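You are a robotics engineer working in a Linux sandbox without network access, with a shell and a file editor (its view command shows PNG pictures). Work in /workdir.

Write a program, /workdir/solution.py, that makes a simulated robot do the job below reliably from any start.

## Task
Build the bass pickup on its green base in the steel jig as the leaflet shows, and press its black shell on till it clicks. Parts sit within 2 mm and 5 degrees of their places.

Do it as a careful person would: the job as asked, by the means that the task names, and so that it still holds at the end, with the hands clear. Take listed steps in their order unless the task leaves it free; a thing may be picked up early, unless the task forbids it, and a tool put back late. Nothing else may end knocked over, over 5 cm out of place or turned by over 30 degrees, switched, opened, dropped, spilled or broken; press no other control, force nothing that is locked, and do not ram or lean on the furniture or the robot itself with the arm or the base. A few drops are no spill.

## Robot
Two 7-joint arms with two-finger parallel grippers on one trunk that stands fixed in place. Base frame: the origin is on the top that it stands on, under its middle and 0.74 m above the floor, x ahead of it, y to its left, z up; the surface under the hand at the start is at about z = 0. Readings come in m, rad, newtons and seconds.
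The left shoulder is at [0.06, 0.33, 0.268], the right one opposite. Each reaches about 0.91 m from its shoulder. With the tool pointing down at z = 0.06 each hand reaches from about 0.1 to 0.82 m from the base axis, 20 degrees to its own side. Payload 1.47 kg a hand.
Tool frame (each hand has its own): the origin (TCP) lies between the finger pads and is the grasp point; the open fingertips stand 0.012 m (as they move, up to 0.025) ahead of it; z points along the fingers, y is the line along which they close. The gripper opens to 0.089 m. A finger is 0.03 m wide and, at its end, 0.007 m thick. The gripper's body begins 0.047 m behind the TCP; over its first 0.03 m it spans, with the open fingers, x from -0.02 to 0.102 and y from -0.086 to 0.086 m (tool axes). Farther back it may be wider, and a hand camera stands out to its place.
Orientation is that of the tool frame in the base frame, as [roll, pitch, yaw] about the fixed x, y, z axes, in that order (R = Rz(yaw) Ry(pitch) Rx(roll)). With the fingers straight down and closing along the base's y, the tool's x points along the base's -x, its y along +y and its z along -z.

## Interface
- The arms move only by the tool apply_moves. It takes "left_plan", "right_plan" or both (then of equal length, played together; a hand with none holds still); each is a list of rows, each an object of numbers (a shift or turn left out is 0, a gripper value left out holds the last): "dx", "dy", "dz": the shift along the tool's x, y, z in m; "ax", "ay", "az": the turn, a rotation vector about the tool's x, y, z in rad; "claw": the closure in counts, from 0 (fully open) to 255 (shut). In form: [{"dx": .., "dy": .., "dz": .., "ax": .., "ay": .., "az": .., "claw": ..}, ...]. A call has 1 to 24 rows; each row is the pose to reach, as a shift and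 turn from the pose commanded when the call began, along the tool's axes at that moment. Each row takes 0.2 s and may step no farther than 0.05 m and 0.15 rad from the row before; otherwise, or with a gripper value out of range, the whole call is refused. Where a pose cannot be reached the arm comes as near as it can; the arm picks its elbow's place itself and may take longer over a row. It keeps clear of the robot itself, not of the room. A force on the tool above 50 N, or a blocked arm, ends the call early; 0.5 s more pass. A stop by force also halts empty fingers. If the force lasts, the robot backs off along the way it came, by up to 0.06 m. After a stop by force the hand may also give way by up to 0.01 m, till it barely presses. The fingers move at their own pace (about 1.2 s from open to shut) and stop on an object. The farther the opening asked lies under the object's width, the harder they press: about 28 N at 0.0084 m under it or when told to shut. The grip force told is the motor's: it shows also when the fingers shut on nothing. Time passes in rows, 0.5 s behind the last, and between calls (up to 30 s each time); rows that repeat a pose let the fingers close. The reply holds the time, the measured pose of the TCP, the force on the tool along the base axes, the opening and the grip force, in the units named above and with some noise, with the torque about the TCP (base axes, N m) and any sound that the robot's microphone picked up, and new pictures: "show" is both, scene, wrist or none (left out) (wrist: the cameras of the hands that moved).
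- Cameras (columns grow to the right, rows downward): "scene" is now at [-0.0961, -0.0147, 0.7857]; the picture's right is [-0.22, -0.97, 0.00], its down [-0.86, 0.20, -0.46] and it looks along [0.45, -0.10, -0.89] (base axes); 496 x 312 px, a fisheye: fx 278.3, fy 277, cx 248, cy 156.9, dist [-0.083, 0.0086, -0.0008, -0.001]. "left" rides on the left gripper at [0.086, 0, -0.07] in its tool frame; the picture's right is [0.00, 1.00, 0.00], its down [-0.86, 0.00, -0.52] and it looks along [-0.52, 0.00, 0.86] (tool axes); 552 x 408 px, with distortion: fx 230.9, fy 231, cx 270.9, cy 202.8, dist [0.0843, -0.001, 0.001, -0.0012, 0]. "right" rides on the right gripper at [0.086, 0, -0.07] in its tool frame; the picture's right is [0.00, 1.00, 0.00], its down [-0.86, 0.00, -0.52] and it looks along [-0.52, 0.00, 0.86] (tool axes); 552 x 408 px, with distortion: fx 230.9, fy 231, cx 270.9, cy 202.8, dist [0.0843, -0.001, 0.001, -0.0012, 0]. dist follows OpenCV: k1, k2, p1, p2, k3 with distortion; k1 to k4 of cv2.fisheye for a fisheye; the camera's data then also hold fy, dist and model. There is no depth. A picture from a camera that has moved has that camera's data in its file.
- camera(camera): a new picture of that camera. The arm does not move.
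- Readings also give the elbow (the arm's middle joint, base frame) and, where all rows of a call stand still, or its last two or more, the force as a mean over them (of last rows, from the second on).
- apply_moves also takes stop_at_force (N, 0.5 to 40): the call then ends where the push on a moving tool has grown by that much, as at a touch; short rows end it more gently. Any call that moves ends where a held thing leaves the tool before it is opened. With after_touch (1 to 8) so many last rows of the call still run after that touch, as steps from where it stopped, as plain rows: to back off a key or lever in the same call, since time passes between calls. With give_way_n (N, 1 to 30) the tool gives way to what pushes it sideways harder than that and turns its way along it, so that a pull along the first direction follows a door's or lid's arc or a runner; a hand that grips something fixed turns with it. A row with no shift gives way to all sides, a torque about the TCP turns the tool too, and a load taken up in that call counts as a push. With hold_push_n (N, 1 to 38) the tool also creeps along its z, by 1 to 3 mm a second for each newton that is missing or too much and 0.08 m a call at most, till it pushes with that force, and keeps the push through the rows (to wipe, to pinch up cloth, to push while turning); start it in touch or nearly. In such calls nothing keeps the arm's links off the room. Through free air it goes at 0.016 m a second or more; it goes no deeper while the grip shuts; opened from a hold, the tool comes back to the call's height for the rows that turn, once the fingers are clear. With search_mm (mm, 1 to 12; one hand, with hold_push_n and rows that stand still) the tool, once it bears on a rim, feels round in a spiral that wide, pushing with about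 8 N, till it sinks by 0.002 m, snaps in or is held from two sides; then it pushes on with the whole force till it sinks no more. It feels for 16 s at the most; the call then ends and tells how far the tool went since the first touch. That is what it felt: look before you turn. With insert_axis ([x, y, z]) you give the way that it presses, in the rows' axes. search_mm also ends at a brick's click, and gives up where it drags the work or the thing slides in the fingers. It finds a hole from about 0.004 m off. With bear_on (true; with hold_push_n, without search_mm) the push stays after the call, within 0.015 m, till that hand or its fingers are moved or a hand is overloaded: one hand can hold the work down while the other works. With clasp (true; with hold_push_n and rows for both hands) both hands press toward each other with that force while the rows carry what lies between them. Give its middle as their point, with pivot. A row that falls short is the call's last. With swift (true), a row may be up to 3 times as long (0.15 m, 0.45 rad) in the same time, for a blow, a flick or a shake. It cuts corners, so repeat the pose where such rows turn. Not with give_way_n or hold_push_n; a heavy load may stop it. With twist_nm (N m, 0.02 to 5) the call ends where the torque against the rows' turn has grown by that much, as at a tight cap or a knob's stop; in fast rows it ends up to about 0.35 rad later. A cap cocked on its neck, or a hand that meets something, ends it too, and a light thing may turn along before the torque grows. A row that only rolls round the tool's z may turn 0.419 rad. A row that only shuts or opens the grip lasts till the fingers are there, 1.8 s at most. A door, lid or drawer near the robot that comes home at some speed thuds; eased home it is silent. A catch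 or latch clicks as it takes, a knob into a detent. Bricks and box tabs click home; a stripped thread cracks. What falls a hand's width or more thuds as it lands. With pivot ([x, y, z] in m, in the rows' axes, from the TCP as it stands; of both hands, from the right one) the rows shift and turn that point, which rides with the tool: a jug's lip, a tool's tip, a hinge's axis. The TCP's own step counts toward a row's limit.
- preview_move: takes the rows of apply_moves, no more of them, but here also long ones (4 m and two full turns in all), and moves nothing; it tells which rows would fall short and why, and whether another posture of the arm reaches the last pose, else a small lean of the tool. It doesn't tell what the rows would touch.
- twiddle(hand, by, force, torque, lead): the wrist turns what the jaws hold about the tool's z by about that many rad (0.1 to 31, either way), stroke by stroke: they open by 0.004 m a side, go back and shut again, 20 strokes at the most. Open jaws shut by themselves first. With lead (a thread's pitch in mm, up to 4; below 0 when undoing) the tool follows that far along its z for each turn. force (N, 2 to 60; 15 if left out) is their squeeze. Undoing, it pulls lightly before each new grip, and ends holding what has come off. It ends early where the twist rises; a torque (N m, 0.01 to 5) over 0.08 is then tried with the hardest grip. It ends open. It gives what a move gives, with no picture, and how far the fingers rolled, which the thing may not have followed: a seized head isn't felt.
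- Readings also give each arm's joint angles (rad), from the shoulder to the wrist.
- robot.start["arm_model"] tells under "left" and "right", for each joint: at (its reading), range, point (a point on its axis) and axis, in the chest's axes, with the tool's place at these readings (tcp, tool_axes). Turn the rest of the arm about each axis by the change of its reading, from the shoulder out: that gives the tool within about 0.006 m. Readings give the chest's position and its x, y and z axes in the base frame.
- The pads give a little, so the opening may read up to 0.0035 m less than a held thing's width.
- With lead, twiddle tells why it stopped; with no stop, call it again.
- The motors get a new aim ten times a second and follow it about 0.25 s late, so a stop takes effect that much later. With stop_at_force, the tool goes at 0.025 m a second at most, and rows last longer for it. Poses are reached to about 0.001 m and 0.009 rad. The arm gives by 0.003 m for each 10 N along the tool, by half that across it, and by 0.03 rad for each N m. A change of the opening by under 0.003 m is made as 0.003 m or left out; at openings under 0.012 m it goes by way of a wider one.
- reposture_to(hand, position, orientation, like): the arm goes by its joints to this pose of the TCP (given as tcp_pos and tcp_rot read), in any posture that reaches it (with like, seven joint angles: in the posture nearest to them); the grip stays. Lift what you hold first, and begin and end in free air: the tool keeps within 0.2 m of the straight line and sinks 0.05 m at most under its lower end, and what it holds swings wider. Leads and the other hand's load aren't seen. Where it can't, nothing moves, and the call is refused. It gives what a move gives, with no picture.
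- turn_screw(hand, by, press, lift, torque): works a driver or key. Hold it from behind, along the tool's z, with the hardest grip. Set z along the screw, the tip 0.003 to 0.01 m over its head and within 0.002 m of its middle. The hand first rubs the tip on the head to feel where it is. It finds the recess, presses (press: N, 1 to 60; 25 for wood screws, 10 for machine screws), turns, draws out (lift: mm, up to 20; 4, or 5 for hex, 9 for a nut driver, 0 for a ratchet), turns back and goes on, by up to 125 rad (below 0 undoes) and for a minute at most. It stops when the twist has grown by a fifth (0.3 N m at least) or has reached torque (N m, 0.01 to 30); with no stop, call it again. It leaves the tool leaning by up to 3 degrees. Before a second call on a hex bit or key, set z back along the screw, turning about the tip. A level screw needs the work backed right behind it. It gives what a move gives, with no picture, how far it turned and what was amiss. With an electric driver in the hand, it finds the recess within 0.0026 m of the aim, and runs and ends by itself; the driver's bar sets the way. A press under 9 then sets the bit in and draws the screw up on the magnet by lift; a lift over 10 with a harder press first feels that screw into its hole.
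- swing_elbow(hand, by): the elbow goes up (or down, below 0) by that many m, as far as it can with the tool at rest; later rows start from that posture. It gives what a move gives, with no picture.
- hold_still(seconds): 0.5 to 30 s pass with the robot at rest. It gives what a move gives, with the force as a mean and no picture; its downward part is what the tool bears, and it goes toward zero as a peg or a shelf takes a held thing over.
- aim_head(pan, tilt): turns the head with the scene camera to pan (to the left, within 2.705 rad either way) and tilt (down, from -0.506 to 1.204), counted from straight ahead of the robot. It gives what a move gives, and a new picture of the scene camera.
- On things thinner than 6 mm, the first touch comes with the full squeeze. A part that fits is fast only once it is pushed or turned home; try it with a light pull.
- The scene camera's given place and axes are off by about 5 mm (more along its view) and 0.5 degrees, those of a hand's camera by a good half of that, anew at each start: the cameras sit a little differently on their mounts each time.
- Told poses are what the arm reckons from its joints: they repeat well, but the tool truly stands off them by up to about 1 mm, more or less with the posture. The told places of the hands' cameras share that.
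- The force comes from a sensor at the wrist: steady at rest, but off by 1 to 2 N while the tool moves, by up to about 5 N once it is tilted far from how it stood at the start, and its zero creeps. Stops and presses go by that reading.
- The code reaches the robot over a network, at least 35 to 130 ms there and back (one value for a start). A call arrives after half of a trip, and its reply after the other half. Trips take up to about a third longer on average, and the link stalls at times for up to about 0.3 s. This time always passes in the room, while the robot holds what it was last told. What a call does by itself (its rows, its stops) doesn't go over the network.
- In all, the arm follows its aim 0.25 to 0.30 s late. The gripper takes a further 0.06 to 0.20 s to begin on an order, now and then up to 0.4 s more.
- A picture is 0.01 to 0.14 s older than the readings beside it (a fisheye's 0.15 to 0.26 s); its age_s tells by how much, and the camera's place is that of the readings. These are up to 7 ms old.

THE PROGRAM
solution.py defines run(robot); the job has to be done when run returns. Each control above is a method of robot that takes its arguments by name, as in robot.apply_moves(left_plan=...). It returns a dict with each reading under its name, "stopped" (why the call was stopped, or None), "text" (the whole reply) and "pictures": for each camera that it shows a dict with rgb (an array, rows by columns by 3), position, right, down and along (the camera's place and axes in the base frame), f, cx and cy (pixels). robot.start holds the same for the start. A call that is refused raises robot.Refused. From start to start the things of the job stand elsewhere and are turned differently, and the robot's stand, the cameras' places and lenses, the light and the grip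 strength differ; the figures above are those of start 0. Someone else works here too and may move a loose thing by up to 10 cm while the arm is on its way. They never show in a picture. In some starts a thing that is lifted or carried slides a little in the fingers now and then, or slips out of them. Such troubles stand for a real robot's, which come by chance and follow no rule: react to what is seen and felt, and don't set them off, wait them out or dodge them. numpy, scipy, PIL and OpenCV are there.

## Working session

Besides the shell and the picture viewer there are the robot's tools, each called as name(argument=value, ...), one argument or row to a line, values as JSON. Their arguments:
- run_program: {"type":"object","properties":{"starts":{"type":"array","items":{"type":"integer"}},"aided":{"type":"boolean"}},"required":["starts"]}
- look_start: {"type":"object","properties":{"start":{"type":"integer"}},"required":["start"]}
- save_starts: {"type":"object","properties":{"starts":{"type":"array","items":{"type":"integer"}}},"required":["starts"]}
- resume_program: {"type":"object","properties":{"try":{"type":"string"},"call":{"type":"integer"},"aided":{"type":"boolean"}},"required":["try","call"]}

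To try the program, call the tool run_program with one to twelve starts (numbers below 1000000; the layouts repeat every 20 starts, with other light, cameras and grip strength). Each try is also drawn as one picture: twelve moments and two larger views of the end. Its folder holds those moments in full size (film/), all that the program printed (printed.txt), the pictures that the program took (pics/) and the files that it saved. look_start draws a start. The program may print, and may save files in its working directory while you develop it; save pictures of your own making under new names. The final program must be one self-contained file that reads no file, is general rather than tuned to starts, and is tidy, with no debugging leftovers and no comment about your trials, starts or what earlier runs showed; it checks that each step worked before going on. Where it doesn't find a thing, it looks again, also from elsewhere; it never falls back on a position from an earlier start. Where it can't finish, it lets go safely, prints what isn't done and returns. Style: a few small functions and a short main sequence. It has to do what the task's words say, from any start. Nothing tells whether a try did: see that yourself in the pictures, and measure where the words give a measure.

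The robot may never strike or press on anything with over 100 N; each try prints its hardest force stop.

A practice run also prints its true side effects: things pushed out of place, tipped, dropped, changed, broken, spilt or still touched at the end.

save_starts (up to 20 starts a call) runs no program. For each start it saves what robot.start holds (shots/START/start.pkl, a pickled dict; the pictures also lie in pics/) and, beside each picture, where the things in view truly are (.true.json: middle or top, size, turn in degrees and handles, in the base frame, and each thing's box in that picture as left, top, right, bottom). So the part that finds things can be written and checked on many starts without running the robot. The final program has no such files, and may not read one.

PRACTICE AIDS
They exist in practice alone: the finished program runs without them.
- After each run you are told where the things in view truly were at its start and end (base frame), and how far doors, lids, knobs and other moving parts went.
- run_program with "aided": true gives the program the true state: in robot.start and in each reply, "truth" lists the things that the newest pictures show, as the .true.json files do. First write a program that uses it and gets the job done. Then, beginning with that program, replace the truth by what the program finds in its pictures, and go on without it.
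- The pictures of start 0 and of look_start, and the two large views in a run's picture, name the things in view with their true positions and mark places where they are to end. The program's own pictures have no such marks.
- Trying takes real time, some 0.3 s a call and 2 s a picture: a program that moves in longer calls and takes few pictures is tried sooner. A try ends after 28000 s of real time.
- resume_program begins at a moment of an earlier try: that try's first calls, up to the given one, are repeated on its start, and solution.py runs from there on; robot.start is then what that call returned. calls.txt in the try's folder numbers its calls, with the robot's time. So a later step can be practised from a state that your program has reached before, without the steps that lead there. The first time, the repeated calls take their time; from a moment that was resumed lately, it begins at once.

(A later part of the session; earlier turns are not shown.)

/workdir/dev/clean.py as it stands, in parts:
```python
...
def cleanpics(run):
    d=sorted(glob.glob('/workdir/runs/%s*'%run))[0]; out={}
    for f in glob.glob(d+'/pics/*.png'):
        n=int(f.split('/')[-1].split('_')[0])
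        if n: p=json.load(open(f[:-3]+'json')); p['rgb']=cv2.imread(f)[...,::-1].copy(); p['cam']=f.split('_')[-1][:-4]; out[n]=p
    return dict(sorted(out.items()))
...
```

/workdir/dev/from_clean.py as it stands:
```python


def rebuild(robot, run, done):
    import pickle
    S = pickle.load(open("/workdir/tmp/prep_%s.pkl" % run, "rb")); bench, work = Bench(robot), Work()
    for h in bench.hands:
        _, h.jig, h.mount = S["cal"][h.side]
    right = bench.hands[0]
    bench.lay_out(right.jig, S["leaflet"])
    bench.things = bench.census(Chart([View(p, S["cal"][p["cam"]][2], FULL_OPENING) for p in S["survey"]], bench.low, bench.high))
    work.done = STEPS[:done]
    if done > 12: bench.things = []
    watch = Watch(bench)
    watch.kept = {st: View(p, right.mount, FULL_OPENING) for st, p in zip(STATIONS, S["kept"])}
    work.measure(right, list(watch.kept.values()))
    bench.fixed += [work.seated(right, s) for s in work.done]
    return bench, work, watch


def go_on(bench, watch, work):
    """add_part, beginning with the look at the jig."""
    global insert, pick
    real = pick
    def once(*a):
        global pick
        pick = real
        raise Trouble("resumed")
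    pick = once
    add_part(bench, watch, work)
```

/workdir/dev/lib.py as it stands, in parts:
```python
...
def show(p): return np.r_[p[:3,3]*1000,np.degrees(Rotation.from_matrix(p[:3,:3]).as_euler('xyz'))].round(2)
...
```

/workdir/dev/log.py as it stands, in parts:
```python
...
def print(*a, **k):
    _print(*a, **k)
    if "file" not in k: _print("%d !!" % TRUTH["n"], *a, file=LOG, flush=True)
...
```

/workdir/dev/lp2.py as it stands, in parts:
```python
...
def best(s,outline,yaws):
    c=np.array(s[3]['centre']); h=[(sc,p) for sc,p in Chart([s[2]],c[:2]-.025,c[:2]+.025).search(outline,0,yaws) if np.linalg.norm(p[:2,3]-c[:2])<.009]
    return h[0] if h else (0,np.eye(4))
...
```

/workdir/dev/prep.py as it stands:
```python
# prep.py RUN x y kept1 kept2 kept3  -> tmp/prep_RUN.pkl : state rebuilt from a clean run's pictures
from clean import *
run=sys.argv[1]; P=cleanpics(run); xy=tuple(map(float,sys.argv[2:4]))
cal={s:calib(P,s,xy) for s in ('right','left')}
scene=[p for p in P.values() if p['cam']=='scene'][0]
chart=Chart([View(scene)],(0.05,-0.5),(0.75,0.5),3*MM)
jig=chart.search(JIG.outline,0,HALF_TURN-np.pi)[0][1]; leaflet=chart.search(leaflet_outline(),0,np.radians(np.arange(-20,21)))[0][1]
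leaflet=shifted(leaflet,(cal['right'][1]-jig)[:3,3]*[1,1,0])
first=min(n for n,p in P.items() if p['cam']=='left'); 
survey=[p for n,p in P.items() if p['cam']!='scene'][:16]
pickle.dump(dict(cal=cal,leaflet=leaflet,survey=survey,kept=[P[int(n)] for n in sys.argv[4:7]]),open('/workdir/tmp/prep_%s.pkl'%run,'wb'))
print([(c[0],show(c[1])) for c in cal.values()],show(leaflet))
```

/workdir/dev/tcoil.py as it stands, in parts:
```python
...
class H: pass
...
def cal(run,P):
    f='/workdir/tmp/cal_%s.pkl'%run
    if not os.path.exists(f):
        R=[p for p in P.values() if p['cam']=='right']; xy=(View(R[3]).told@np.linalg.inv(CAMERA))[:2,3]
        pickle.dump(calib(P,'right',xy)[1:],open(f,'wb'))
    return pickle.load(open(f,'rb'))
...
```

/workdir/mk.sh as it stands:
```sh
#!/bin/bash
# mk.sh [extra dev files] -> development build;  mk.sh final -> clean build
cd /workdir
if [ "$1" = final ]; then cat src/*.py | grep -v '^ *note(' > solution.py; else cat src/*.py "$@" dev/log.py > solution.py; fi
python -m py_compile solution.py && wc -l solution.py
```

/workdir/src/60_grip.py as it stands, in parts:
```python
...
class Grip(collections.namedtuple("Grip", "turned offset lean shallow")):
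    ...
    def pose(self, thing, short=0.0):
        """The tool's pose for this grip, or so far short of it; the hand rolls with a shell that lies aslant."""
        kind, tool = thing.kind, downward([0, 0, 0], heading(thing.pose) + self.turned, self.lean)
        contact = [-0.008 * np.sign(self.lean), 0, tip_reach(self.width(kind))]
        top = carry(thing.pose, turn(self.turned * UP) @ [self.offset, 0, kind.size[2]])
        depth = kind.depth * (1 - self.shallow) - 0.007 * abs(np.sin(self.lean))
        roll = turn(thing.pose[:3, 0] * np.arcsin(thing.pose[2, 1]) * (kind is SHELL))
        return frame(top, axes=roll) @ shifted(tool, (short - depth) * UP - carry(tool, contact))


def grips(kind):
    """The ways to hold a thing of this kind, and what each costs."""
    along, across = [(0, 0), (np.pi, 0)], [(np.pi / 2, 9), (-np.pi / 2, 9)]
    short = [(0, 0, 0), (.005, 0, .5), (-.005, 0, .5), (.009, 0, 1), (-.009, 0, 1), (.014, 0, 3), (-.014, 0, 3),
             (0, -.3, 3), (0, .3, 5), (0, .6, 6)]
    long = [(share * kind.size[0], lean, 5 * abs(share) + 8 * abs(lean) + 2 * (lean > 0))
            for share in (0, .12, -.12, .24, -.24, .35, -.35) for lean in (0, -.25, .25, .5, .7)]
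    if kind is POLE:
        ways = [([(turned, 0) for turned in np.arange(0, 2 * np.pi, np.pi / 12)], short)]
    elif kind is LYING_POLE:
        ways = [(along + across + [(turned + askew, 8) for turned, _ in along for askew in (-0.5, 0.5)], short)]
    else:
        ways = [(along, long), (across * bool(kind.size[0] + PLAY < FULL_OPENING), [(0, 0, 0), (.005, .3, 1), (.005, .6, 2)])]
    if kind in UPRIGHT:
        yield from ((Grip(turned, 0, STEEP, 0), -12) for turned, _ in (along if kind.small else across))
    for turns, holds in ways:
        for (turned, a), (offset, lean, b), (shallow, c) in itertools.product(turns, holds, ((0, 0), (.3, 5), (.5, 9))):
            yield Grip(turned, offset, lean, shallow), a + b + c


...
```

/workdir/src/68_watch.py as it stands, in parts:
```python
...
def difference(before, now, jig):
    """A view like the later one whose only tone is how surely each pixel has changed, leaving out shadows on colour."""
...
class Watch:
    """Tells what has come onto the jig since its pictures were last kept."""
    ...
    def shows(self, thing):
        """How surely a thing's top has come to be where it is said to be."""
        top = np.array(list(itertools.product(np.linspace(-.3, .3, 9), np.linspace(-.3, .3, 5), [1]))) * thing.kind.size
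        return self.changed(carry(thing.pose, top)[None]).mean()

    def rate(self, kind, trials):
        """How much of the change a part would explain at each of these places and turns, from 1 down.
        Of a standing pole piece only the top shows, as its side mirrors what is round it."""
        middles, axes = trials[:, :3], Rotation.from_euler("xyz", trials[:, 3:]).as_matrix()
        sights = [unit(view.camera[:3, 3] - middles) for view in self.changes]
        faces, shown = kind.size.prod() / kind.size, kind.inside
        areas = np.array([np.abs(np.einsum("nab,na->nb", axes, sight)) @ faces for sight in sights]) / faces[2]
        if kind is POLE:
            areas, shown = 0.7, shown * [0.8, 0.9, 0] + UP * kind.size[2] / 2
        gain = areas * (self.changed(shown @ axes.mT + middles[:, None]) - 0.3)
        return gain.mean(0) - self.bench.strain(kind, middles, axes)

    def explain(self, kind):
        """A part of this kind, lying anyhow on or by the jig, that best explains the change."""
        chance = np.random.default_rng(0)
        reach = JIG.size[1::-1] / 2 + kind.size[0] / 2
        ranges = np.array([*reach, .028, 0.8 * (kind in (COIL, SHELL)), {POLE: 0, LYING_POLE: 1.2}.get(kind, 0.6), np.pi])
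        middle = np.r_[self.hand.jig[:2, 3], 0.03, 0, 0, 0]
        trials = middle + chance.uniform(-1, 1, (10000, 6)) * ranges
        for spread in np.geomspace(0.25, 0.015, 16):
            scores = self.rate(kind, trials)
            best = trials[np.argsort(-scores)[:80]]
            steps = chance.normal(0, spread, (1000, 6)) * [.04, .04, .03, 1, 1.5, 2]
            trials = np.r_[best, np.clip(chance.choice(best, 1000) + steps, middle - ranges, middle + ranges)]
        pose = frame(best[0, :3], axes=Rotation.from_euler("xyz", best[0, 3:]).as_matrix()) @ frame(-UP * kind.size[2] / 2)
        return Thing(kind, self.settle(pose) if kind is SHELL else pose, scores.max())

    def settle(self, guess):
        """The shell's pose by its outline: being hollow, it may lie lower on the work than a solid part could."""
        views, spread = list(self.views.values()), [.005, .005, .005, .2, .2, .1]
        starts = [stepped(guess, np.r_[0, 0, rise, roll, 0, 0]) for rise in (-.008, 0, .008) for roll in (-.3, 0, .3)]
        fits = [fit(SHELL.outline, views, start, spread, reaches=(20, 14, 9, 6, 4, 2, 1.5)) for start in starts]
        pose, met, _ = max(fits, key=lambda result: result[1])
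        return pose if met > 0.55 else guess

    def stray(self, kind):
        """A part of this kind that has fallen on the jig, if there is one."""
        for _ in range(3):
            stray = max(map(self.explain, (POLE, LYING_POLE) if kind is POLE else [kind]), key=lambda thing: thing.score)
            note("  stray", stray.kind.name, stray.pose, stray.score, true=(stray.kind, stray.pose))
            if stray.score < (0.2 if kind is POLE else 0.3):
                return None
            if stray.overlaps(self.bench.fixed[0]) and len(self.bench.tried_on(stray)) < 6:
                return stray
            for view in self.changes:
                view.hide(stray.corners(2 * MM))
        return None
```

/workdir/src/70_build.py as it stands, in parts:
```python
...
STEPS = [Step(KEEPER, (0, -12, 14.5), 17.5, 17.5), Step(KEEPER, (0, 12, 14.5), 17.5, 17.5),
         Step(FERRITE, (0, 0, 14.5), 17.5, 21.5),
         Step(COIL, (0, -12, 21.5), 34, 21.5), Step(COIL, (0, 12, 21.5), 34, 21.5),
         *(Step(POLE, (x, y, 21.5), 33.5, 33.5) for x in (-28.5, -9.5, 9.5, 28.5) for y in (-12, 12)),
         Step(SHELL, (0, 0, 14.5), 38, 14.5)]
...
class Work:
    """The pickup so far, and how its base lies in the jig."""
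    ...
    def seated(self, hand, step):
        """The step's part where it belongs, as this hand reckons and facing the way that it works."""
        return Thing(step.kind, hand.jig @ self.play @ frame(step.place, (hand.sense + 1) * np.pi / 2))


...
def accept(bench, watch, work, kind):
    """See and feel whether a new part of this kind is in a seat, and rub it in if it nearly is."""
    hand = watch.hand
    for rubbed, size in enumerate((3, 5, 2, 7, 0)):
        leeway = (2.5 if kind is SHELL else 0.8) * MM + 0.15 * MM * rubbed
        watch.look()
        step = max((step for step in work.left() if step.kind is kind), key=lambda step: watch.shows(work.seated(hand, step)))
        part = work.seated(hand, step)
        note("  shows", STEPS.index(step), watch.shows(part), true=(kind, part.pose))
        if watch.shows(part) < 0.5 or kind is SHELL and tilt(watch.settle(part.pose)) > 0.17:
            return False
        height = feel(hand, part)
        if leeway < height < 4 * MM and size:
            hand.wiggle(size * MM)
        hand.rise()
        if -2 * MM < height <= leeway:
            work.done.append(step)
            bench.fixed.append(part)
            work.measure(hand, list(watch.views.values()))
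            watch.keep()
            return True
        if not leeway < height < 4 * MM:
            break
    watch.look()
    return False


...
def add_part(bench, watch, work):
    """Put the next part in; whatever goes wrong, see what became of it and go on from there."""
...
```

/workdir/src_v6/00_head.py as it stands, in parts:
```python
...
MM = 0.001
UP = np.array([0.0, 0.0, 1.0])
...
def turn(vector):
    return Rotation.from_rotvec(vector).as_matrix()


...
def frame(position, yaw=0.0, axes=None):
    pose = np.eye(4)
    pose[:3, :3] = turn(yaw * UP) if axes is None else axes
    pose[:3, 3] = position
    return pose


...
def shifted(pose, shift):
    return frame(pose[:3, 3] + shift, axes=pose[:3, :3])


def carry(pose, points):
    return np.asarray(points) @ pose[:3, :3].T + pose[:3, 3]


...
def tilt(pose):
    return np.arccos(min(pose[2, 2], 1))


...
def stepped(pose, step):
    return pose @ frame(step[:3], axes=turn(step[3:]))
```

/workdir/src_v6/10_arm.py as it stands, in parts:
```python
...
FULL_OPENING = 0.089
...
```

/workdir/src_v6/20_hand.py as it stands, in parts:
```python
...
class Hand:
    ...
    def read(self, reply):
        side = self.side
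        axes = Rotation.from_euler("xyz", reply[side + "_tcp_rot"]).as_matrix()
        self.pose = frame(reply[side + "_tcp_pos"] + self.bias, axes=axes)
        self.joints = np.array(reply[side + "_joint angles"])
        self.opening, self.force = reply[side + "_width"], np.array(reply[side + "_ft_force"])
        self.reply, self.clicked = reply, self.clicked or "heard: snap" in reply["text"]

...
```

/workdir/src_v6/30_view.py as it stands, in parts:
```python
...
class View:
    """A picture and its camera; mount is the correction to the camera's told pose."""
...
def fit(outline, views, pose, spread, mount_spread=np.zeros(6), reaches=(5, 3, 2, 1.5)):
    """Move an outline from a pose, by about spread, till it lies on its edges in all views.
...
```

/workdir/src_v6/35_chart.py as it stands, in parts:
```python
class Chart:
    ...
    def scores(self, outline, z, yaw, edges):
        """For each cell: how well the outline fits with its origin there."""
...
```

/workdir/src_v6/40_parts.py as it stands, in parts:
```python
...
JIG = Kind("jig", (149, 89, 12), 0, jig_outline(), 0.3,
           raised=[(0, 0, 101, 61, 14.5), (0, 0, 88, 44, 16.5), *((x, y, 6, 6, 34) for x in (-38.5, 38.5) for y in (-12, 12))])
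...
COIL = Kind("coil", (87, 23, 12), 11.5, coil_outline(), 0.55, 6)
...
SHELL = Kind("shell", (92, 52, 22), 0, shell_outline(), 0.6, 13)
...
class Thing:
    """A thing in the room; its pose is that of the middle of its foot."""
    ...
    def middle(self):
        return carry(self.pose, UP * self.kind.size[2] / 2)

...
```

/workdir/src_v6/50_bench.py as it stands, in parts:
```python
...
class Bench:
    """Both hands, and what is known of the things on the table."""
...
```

```bash
cd /workdir; python - <<'EOF'
def sub(f,a,b):
    s=open(f).read(); assert s.count(a)==1,(f,a,s.count(a)); open(f,'w').write(s.replace(a,b))
sub('src/68_watch.py','''    def rate(self, kind, trials):''','''    def fits(self, thing):
        """The share of a thing's edges that are seen just where it is said to be."""
        spread = [.001, .001, .001, .02, .02, .01]
        return fit(thing.kind.outline, list(self.views.values()), thing.pose, spread, reaches=(4, 2, 1.5))[1]

    def rate(self, kind, trials):''')
sub('src/70_build.py','''        if -2 * MM < height <= leeway:
''','''        if -2 * MM < height <= leeway and (kind is not COIL or watch.fits(part) > 0.35):
''')
EOF
cd dev; cat > t167.py <<'EOF'
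from tcoil import *
import time
run='053_start167'; P=cleanpics(run); jig,mount=cal(run,P)
h=H(); h.jig=jig; h.sense=1
w=Work(); w.done=STEPS[:3]
b=Bench.__new__(Bench); b.hands=[h]; b.tries=[]; b.things=[]; b.fixed=[Thing(JIG,jig)]+[w.seated(h,s) for s in w.done]
V=lambda ns:[View(P[n],mount,FULL_OPENING) for n in ns]
kept=V([198,200,202]); ims=[]
for ns in ([226,229,231],[249,251,253],[289,291,293]):
    views=V(ns); watch=Watch(b); watch.views=dict(enumerate(views)); watch.changes=[difference(a,c,jig) for a,c in zip(kept,views)]
    s=watch.explain(COIL); print(ns,'explain',show(s.pose),(s.middle()*1000).round(1),round(s.score,2),[round(watch.shows(w.seated(h,x)),2) for x in STEPS[3:5]])
    guess=s.pose
    starts = [stepped(guess, np.r_[0, 0, rise, roll, 0, 0]) for rise in (-.008, 0, .008) for roll in (-.3, 0, .3)]
    fits = [fit(COIL.outline, views, start, [.005, .005, .005, .2, .2, .1], reaches=(20, 14, 9, 6, 4, 2, 1.5)) for start in starts]
    pose,met,_=max(fits,key=lambda r:r[1]); print('   fit',show(pose),(Thing(COIL,pose).middle()*1000).round(1),[round(f[1],2) for f in fits])
EOF
python t167.py; python prep.py 053_start167 0.291 -0.01 198 200 202
```

```text
[226, 229, 231] explain [288.97  -3.46  25.31  16.56  -8.29  91.15] [290.7  -4.3  31. ] 0.75 [np.float32(0.66), np.float32(0.73)]
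   fit [287.66  -3.24  28.57  28.8   -3.44  90.89] [290.6  -3.5  33.8] [np.float64(1.0), np.float64(1.0), np.float64(1.0), np.float64(1.0), np.float64(1.0), np.float64(0.99), np.float64(1.0), np.float64(1.0), np.float64(1.0)]
[249, 251, 253] explain [287.    -4.99  23.86 -21.14   4.52 -85.71] [289.2  -5.3  29.4] 0.74 [np.float32(0.74), np.float32(0.64)]
   fit [285.07  -3.79  30.01 -40.67   0.27 -89.56] [289.   -3.8  34.6] [np.float64(0.92), np.float64(0.93), np.float64(0.25), np.float64(0.92), np.float64(0.92), np.float64(0.41), np.float64(0.92), np.float64(0.92), np.float64(0.93)]
[289, 291, 293] explain [288.76  -6.6   22.91  16.5   -2.05  90.61] [290.5  -6.8  28.7] 0.74 [np.float32(0.66), np.float32(0.86)]
   fit [290.4   -6.52  23.17  -7.13  -1.35  88.72] [289.6  -6.6  29.1] [np.float64(0.98), np.float64(0.97), np.float64(0.98), np.float64(0.98), np.float64(0.99), np.float64(0.98), np.float64(0.98), np.float64(0.99), np.float64(0.19)]
[(np.float64(0.7900219400952778), array([290.69,  -9.  ,  -0.  ,  -0.04,  -0.02, -90.02])), (np.float64(0.8139739380673127), array([292.31,  -9.32,  -0.01,  -0.14,   0.06, -89.79]))] [527.69 -27.     0.     0.     0.     2.  ]
```

```bash
cd /workdir; python - <<'EOF'
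def sub(f,a,b):
    s=open(f).read(); assert s.count(a)==1,(f,a,s.count(a)); open(f,'w').write(s.replace(a,b))
s=open('src/68_watch.py').read()
a=s.index('        pose = frame(best[0, :3]'); b=s.index('    def stray(')
s=s[:a]+'''        pose = frame(best[0, :3], axes=Rotation.from_euler("xyz", best[0, 3:]).as_matrix())
        guess = Thing(kind, pose @ frame(-UP * kind.size[2] / 2), scores.max())
        return self.settle(guess) if kind in (COIL, SHELL) else guess

    def settle(self, guess):
        """A coil or shell as its outline shows it, near a guess; the guess itself if no new outline fits there."""
        views, spread = list(self.views.values()), [.005, .005, .005, .2, .2, .1]
        starts = [stepped(guess.pose, np.r_[0, 0, rise, roll, 0, 0]) for rise in (-.008, 0, .008) for roll in (-.3, 0, .3)]
        fits = [fit(guess.kind.outline, views, start, spread, reaches=(20, 14, 9, 6, 4, 2, 1.5)) for start in starts]
        pose, met, _ = max(fits, key=lambda result: result[1])
        thing = Thing(guess.kind, pose, guess.score)
        return thing if met > 0.55 and self.shows(thing) > 0.5 else guess

'''+s[b:]
open('src/68_watch.py','w').write(s)
sub('src/70_build.py','tilt(watch.settle(part.pose))','tilt(watch.settle(part).pose)')
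s=open('src/60_grip.py').read()
a=s.index('        top = carry(thing.pose, turn(self.turned'); b=s.index('\n\ndef grips(')
s=s[:a]+'''        spot = carry(thing.pose, turn(self.turned * UP) @ [self.offset, 0, kind.size[2] / 2])
        roll = turn(thing.pose[:3, 0] * np.arcsin(thing.pose[2, 1]) * (kind is SHELL))
        _, slant, upright = roll[:, 2] @ thing.pose[:3, :3]
        lower_edge = (upright * kind.size[2] - abs(slant) * kind.size[1]) / 2
        depth = kind.depth * (1 - self.shallow) - 0.007 * abs(np.sin(self.lean))
        return frame(spot, axes=roll) @ shifted(tool, (lower_edge - depth + short) * UP - carry(tool, contact))
'''+s[b:]
open('src/60_grip.py','w').write(s)
EOF
sed -n 8,40p src/60_grip.py
cat > dev/ex16.py <<'EOF'


def run(robot):
    bench, work, watch = rebuild(robot, "053_start167", 3)
    go_on(bench, watch, work)
    add_part(bench, watch, work)
EOF
./mk.sh dev/from_clean.py dev/ex16.py
```

```text
class Grip(collections.namedtuple("Grip", "turned offset lean shallow")):
    """A way to hold a thing: turned from its length, offset from its middle, leaning, and by a share less deep."""

    def width(self, kind):
        return kind.size[1] if kind is POLE else np.abs([np.sin(self.turned), np.cos(self.turned)]) @ kind.size[:2]

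    def opening(self, kind):
        return self.width(kind) + PLAY * (1 - self.shallow)

    def room(self, kind):
        """Points on the hand and in the space that its fingertips close through, in the tool frame."""
        width, opening = self.width(kind), self.opening(kind)
        shut = itertools.product(np.linspace(-15, 15, 13) * MM, np.linspace(width * (width > NARROW), opening, 6), (-.5, .5))
        return np.r_[finger_points(opening), BODY, [(x, side * gap, tip_reach(width)) for x, gap, side in shut]]

    def pose(self, thing, short=0.0):
        """The tool's pose for this grip, or so far short of it; the hand rolls with a shell that lies aslant."""
        kind, tool = thing.kind, downward([0, 0, 0], heading(thing.pose) + self.turned, self.lean)
        contact = [-0.008 * np.sign(self.lean), 0, tip_reach(self.width(kind))]
        spot = carry(thing.pose, turn(self.turned * UP) @ [self.offset, 0, kind.size[2] / 2])
        roll = turn(thing.pose[:3, 0] * np.arcsin(thing.pose[2, 1]) * (kind is SHELL))
        _, slant, upright = roll[:, 2] @ thing.pose[:3, :3]
        lower_edge = (upright * kind.size[2] - abs(slant) * kind.size[1]) / 2
        depth = kind.depth * (1 - self.shallow) - 0.007 * abs(np.sin(self.lean))
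        return frame(spot, axes=roll) @ shifted(tool, (lower_edge - depth + short) * UP - carry(tool, contact))


def grips(kind):
    """The ways to hold a thing of this kind, and what each costs."""
    along, across = [(0, 0), (np.pi, 0)], [(np.pi / 2, 9), (-np.pi / 2, 9)]
    short = [(0, 0, 0), (.005, 0, .5), (-.005, 0, .5), (.009, 0, 1), (-.009, 0, 1), (.014, 0, 3), (-.014, 0, 3),
             (0, -.3, 3), (0, .3, 5), (0, .6, 6)]
1657 solution.py
```

resume_program(
  try="053_start167",
  call=197,
  aided=true,
)

```text
start 167: the program ran to its end; ended at 580 s after 158 calls; force stops 0; side effects: none; picture: runs/054_start167/film.png
truly, at the start (base frame, m): ferrite bar middle [0.262, 0.15, 0.018], turned -82.0 degrees; keeper bar middle [0.316, 0.158, 0.018], turned -82.0 degrees; keeper bar middle [0.371, 0.165, 0.018], turned -82.0 degrees; pickup coil middle [0.438, -0.078, 0.006], turned -7.0 degrees; pickup coil middle [0.413, 0.046, 0.006], turned 14.0 degrees; pole piece middle [0.482, -0.181, 0.008], turned -103.0 degrees; pole piece middle [0.483, 0.067, 0.008], turned 116.0 degrees; pole piece middle [0.238, -0.094, 0.008], turned 104.0 degrees; pole piece middle [0.367, -0.049, 0.008], turned -31.0 degrees; pole piece middle [0.322, -0.268, 0.008], turned -11.0 degrees; pickup shell middle [0.251, -0.174, 0.011], turned 42.0 degrees; pole stand middle [0.416, -0.21, 0.006], turned -90.0 degrees; ribbed board middle [0.316, 0.158, 0.007], turned -82.0 degrees; pickup base middle [0.291, -0.01, 0.023], turned -90.0 degrees; leaflet middle [0.619, -0.031, 0.133], turned -88.0 degrees; scrap tray middle [0.366, 0.41, 0.014], turned -90.0 degrees
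truly, at the end (base frame, m): ferrite bar middle [0.291, -0.009, 0.018], turned -90.0 degrees; keeper bar middle [0.279, -0.009, 0.018], turned -90.0 degrees; keeper bar middle [0.304, -0.009, 0.018], turned 90.0 degrees; pickup coil middle [0.304, -0.009, 0.028], turned -90.0 degrees; pickup coil middle [0.279, -0.009, 0.028], turned 90.0 degrees; pole piece middle [0.128, 0.048, 0.008], turned 5.0 degrees; pole piece middle [0.203, -0.008, 0.008], turned -139.0 degrees; pole piece middle [0.482, -0.181, 0.008], turned -103.0 degrees; pole piece middle [0.483, 0.067, 0.008], turned 116.0 degrees; pole piece middle [0.15, -0.057, 0.008], turned -137.0 degrees; pole piece middle [0.238, -0.094, 0.008], turned 104.0 degrees; pole piece middle [0.367, -0.049, 0.008], turned -31.0 degrees; pole piece middle [0.322, -0.268, 0.008], turned -11.0 degrees; pickup shell middle [0.251, -0.174, 0.011], turned 42.0 degrees; pickup base middle [0.292, -0.01, 0.023], turned -90.0 degrees; ribbed board middle [0.316, 0.158, 0.007], turned -82.0 degrees
resumed
the coil is no longer under the hand
the coil is no longer at [0.415 0.047 0.   ]
calls 142 pics 43 cpu 41
```

```bash
cd /workdir; cut -c1-190 runs/054_start167/log.txt | head -50
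```

```text
0   base <0.4 0.7 -0.0|0.0 0.0 -0.0> 0.75
0 STEP 3 coil
0 !! resumed
3   lost [([0.438, -0.078, 0.006], 0.0, -7.0, 0), ([0.291, -0.004, 0.034], 0.021, -89.0, 28)]
9   shows 4 0.72 TRUE [5.4 12.4 -0.5] yaw 1 tilt 28
20   stray coil <285.0 -3.6 29.6|-40.5 -0.1 -89.9> 0.74 TRUE [0.4 7.9 -3.2] yaw -0 tilt 40
20 pick coil right <285.0 -3.6 29.6|-40.5 -0.1 -89.9> 0.74 0.00 0 0.00 0
27   down [0.0 -0.1 -1.7] [-0.6 0.1 0.4] False
31   put <160.0 141.0 0.0|0.0 0.0 -90.0> [0.4 0.0 6.3] [-0.6 -0.5 0.8] 25.10
40   shows 4 0.06 TRUE [-68.5 -134.7 -21.4] yaw 83 tilt 0
40   stray coil <378.4 33.4 1.1|-3.9 2.8 -2.0> 0.02 TRUE [63.4 -109.2 -5.5] yaw -5 tilt 0
42   REFUSED reposture_to it found no way there; nothing moved
42   REFUSED reposture_to it found no way there; nothing moved
42   REFUSED reposture_to it found no way there; nothing moved
42   REFUSED reposture_to it found no way there; nothing moved
42   REFUSED reposture_to it found no way there; nothing moved
42   REFUSED reposture_to it found no way there; nothing moved
42   REFUSED reposture_to it found no way there; nothing moved
42   REFUSED reposture_to it found no way there; nothing moved
48 pick coil left <157.0 141.0 0.0|0.0 0.0 90.0> 0.90 180.00 0 10.44 0
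53   fit <157.5 140.8 -0.4|-0.0 0.0 90.0> 0.00 1 TRUE [-85.8 -32.5 0.4] yaw -1 tilt 0
53 !! the coil is no longer under the hand
58   lost [([0.438, -0.078, 0.006], 0.0, -7.0, 0), ([0.192, 0.049, 0.006], 0.0, -91.0, 0)]
65   shows 4 0.06 TRUE [58.4 111.4 -21.6] yaw -1 tilt 0
65   stray coil <192.5 50.7 0.0|-3.9 -0.8 87.9> 0.22 TRUE [-1.7 0.4 0.0] yaw 1 tilt 0
67   REFUSED reposture_to it found no way there; nothing moved
67   REFUSED reposture_to it found no way there; nothing moved
67   REFUSED reposture_to it found no way there; nothing moved
67   REFUSED reposture_to it found no way there; nothing moved
67   REFUSED reposture_to it found no way there; nothing moved
67   REFUSED reposture_to it found no way there; nothing moved
67   REFUSED reposture_to it found no way there; nothing moved
67   REFUSED reposture_to it found no way there; nothing moved
73 pick coil left <193.7 49.3 0.0|0.0 0.0 90.0> 0.91 0.00 0 0.00 0
78   fit <193.6 49.6 0.4|0.0 -0.0 88.7> 0.97 1 TRUE [-0.6 1.6 -0.4] yaw 0 tilt 0
81   down [-0.1 0.5 -0.0] [0.2 -0.2 0.2] False
85   load <-0.1 -0.1 0.3|0.0 0.1 0.1> 0.96 TRUE [0.1 -1.2 -0.1] yaw -0 tilt 0
85   base <-0.0 0.8 -0.0|0.0 0.0 0.0> 0.73 TRUE [0.7 -2.2 12.0] yaw -0 tilt 0
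87   miss [0.1 0.0 0.0] TRUE [-0.4 -1.2 14.5] yaw -0 tilt 0
88   in 22.58 21.50 [0.0 -0.1 0.7] True
98   shows 3 0.98 TRUE [-1.0 -0.5 0.5] yaw 0 tilt 0
102   base <0.1 0.7 0.1|0.0 0.0 0.0> 0.68 TRUE [0.9 -0.4 11.9] yaw -0 tilt 0
102 STEP 4 coil
108 !! the coil is no longer at [0.415 0.047 0.   ]
112 pick coil right <438.5 -77.5 0.0|0.0 0.0 174.0> 0.88 0.00 0 0.00 0
117   fit <437.7 -77.3 -0.1|-0.0 0.0 172.6> 1.00 1 TRUE [-0.4 0.6 0.1] yaw 0 tilt 0
120   down [0.3 -0.0 0.2] [-0.8 0.0 0.0] False
124   load <-0.5 -0.1 0.7|0.0 0.2 0.0> 1.00 TRUE [-0.9 -0.3 -0.3] yaw 0 tilt 0
124   base <0.1 0.8 0.1|0.0 0.0 0.0> 0.68 TRUE [0.9 0.5 11.9] yaw -0 tilt 0
126   miss [-0.6 -0.3 -0.0] TRUE [0.1 -0.5 14.4] yaw -0 tilt 0
```

```bash
cd /workdir; cat dev/torture.py; cat dev/sum.py
```

```text
_insert = insert
RNG = np.random.default_rng(int(__import__("time").time() * 1000) % 100000)
DROPS = collections.Counter()
CHANCE = {"keeper bar": .6, "ferrite bar": .7, "coil": .6, "pole piece": 0.4, "shell": 1}
def insert(hand, work, step):
    DROPS[step] += 1
    if DROPS[step] == 1 and RNG.random() < CHANCE[step.kind.name]:
        where = RNG.choice(["lift", "way", "near", "over", "low"], p=[.15, .25, .2, .25, .15])
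        pose = shifted(work.seated(hand, step).pose @ np.linalg.inv(hand.load.pose), (CLEAR - step.place[2]) * UP)
        way = (hand.pose - pose)[:3, 3]
        if where in ("way", "near"):
            s = RNG.random() if where == "way" else min(1, RNG.uniform(0.005, .06) / np.linalg.norm(way))
            pose = frame(pose[:3, 3] + s * way, axes=turn(s * wrapped(heading(hand.pose) - heading(pose)) * UP) @ pose[:3, :3])
        if where != "lift": hand.travel(pose)
        if where == "low": hand.move(shifted(pose, (step.rim + .004 - CLEAR) * RNG.uniform(.4, 1) * UP))
        note("DROP", where, np.linalg.inv(hand.jig) @ hand.pose @ hand.load.pose)
        hand.load = None
        hand.grip(hand.opening + 0.008)
        raise Slip("dropped on purpose")
    _insert(hand, work, step)
import sys,glob,re
# compact digest of runs
for d in sorted(glob.glob('/workdir/runs/%s*'%sys.argv[1]),key=lambda d:int(d.split('start')[-1])):
    try: L=open(d+'/log.txt').read().split('\n')
    except OSError: print(d,'no log'); continue
    out=[]; step=None; ev=[]
    for l in L:
        w=l.split()
        if len(w)<2: continue
        k=w[1]
        if k=='STEP': step=w[2]; out.append('\n' if step in('5',) else '|'); out.append(step+':')
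        elif k=='touch': out.append('t%.1f%s'%(float(w[2]),'*' if w[-1]=='True' else ''))
        elif k=='shows': out.append('v%.1f'%float(w[3]))
        elif k=='press': out.append('p%.1f%s'%(float(w[2]),'*' if w[3]=='True' else ''))
        elif k=='search': out.append('S%.1f'%float(w[2]))
        elif k=='in' and float(w[2])-float(w[3])>1.5: out.append('in+%.1f'%(float(w[2])-float(w[3])))
        elif k=='placed': out.append('m'+l.split('> ')[1].split()[0][1:])
        elif k=='load' and float(l.split('> ')[1].split()[0])<0.4: out.append('LOAD'+l.split('> ')[1].split()[0])
        elif k=='stray' and float(l.split('> ')[1].split()[0])>0.1 or k in('!!','opening','put','DROP','RETRACE','STOP','REFUSED') and 'on purpose' not in l or k=='HEARD' and 'snap' not in l: ev.append('   [%s] %s'%(step,l[:int(sys.argv[2]) if len(sys.argv)>2 else 200]))
    print(d.split('/')[-1],' '.join(out).replace(': ',':').replace('\n ','\n   ')); 
    if ev: print('\n'.join(ev[:int(sys.argv[3]) if len(sys.argv)>3 else 14]))
```

```bash
cd /workdir; sed -i 's/p=\[.15, .25, .2, .25, .15\]/p=[.0, .05, .45, .3, .2]/; s/RNG.uniform(0.005, .06)/RNG.uniform(0.003, .045)/; s/"keeper bar": .6, "ferrite bar": .7, "coil": .6, "pole piece": 0.4/"keeper bar": .7, "ferrite bar": .8, "coil": .8, "pole piece": 0.3/' dev/torture.py; ./mk.sh dev/torture.py
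```

```text
1642 solution.py
```

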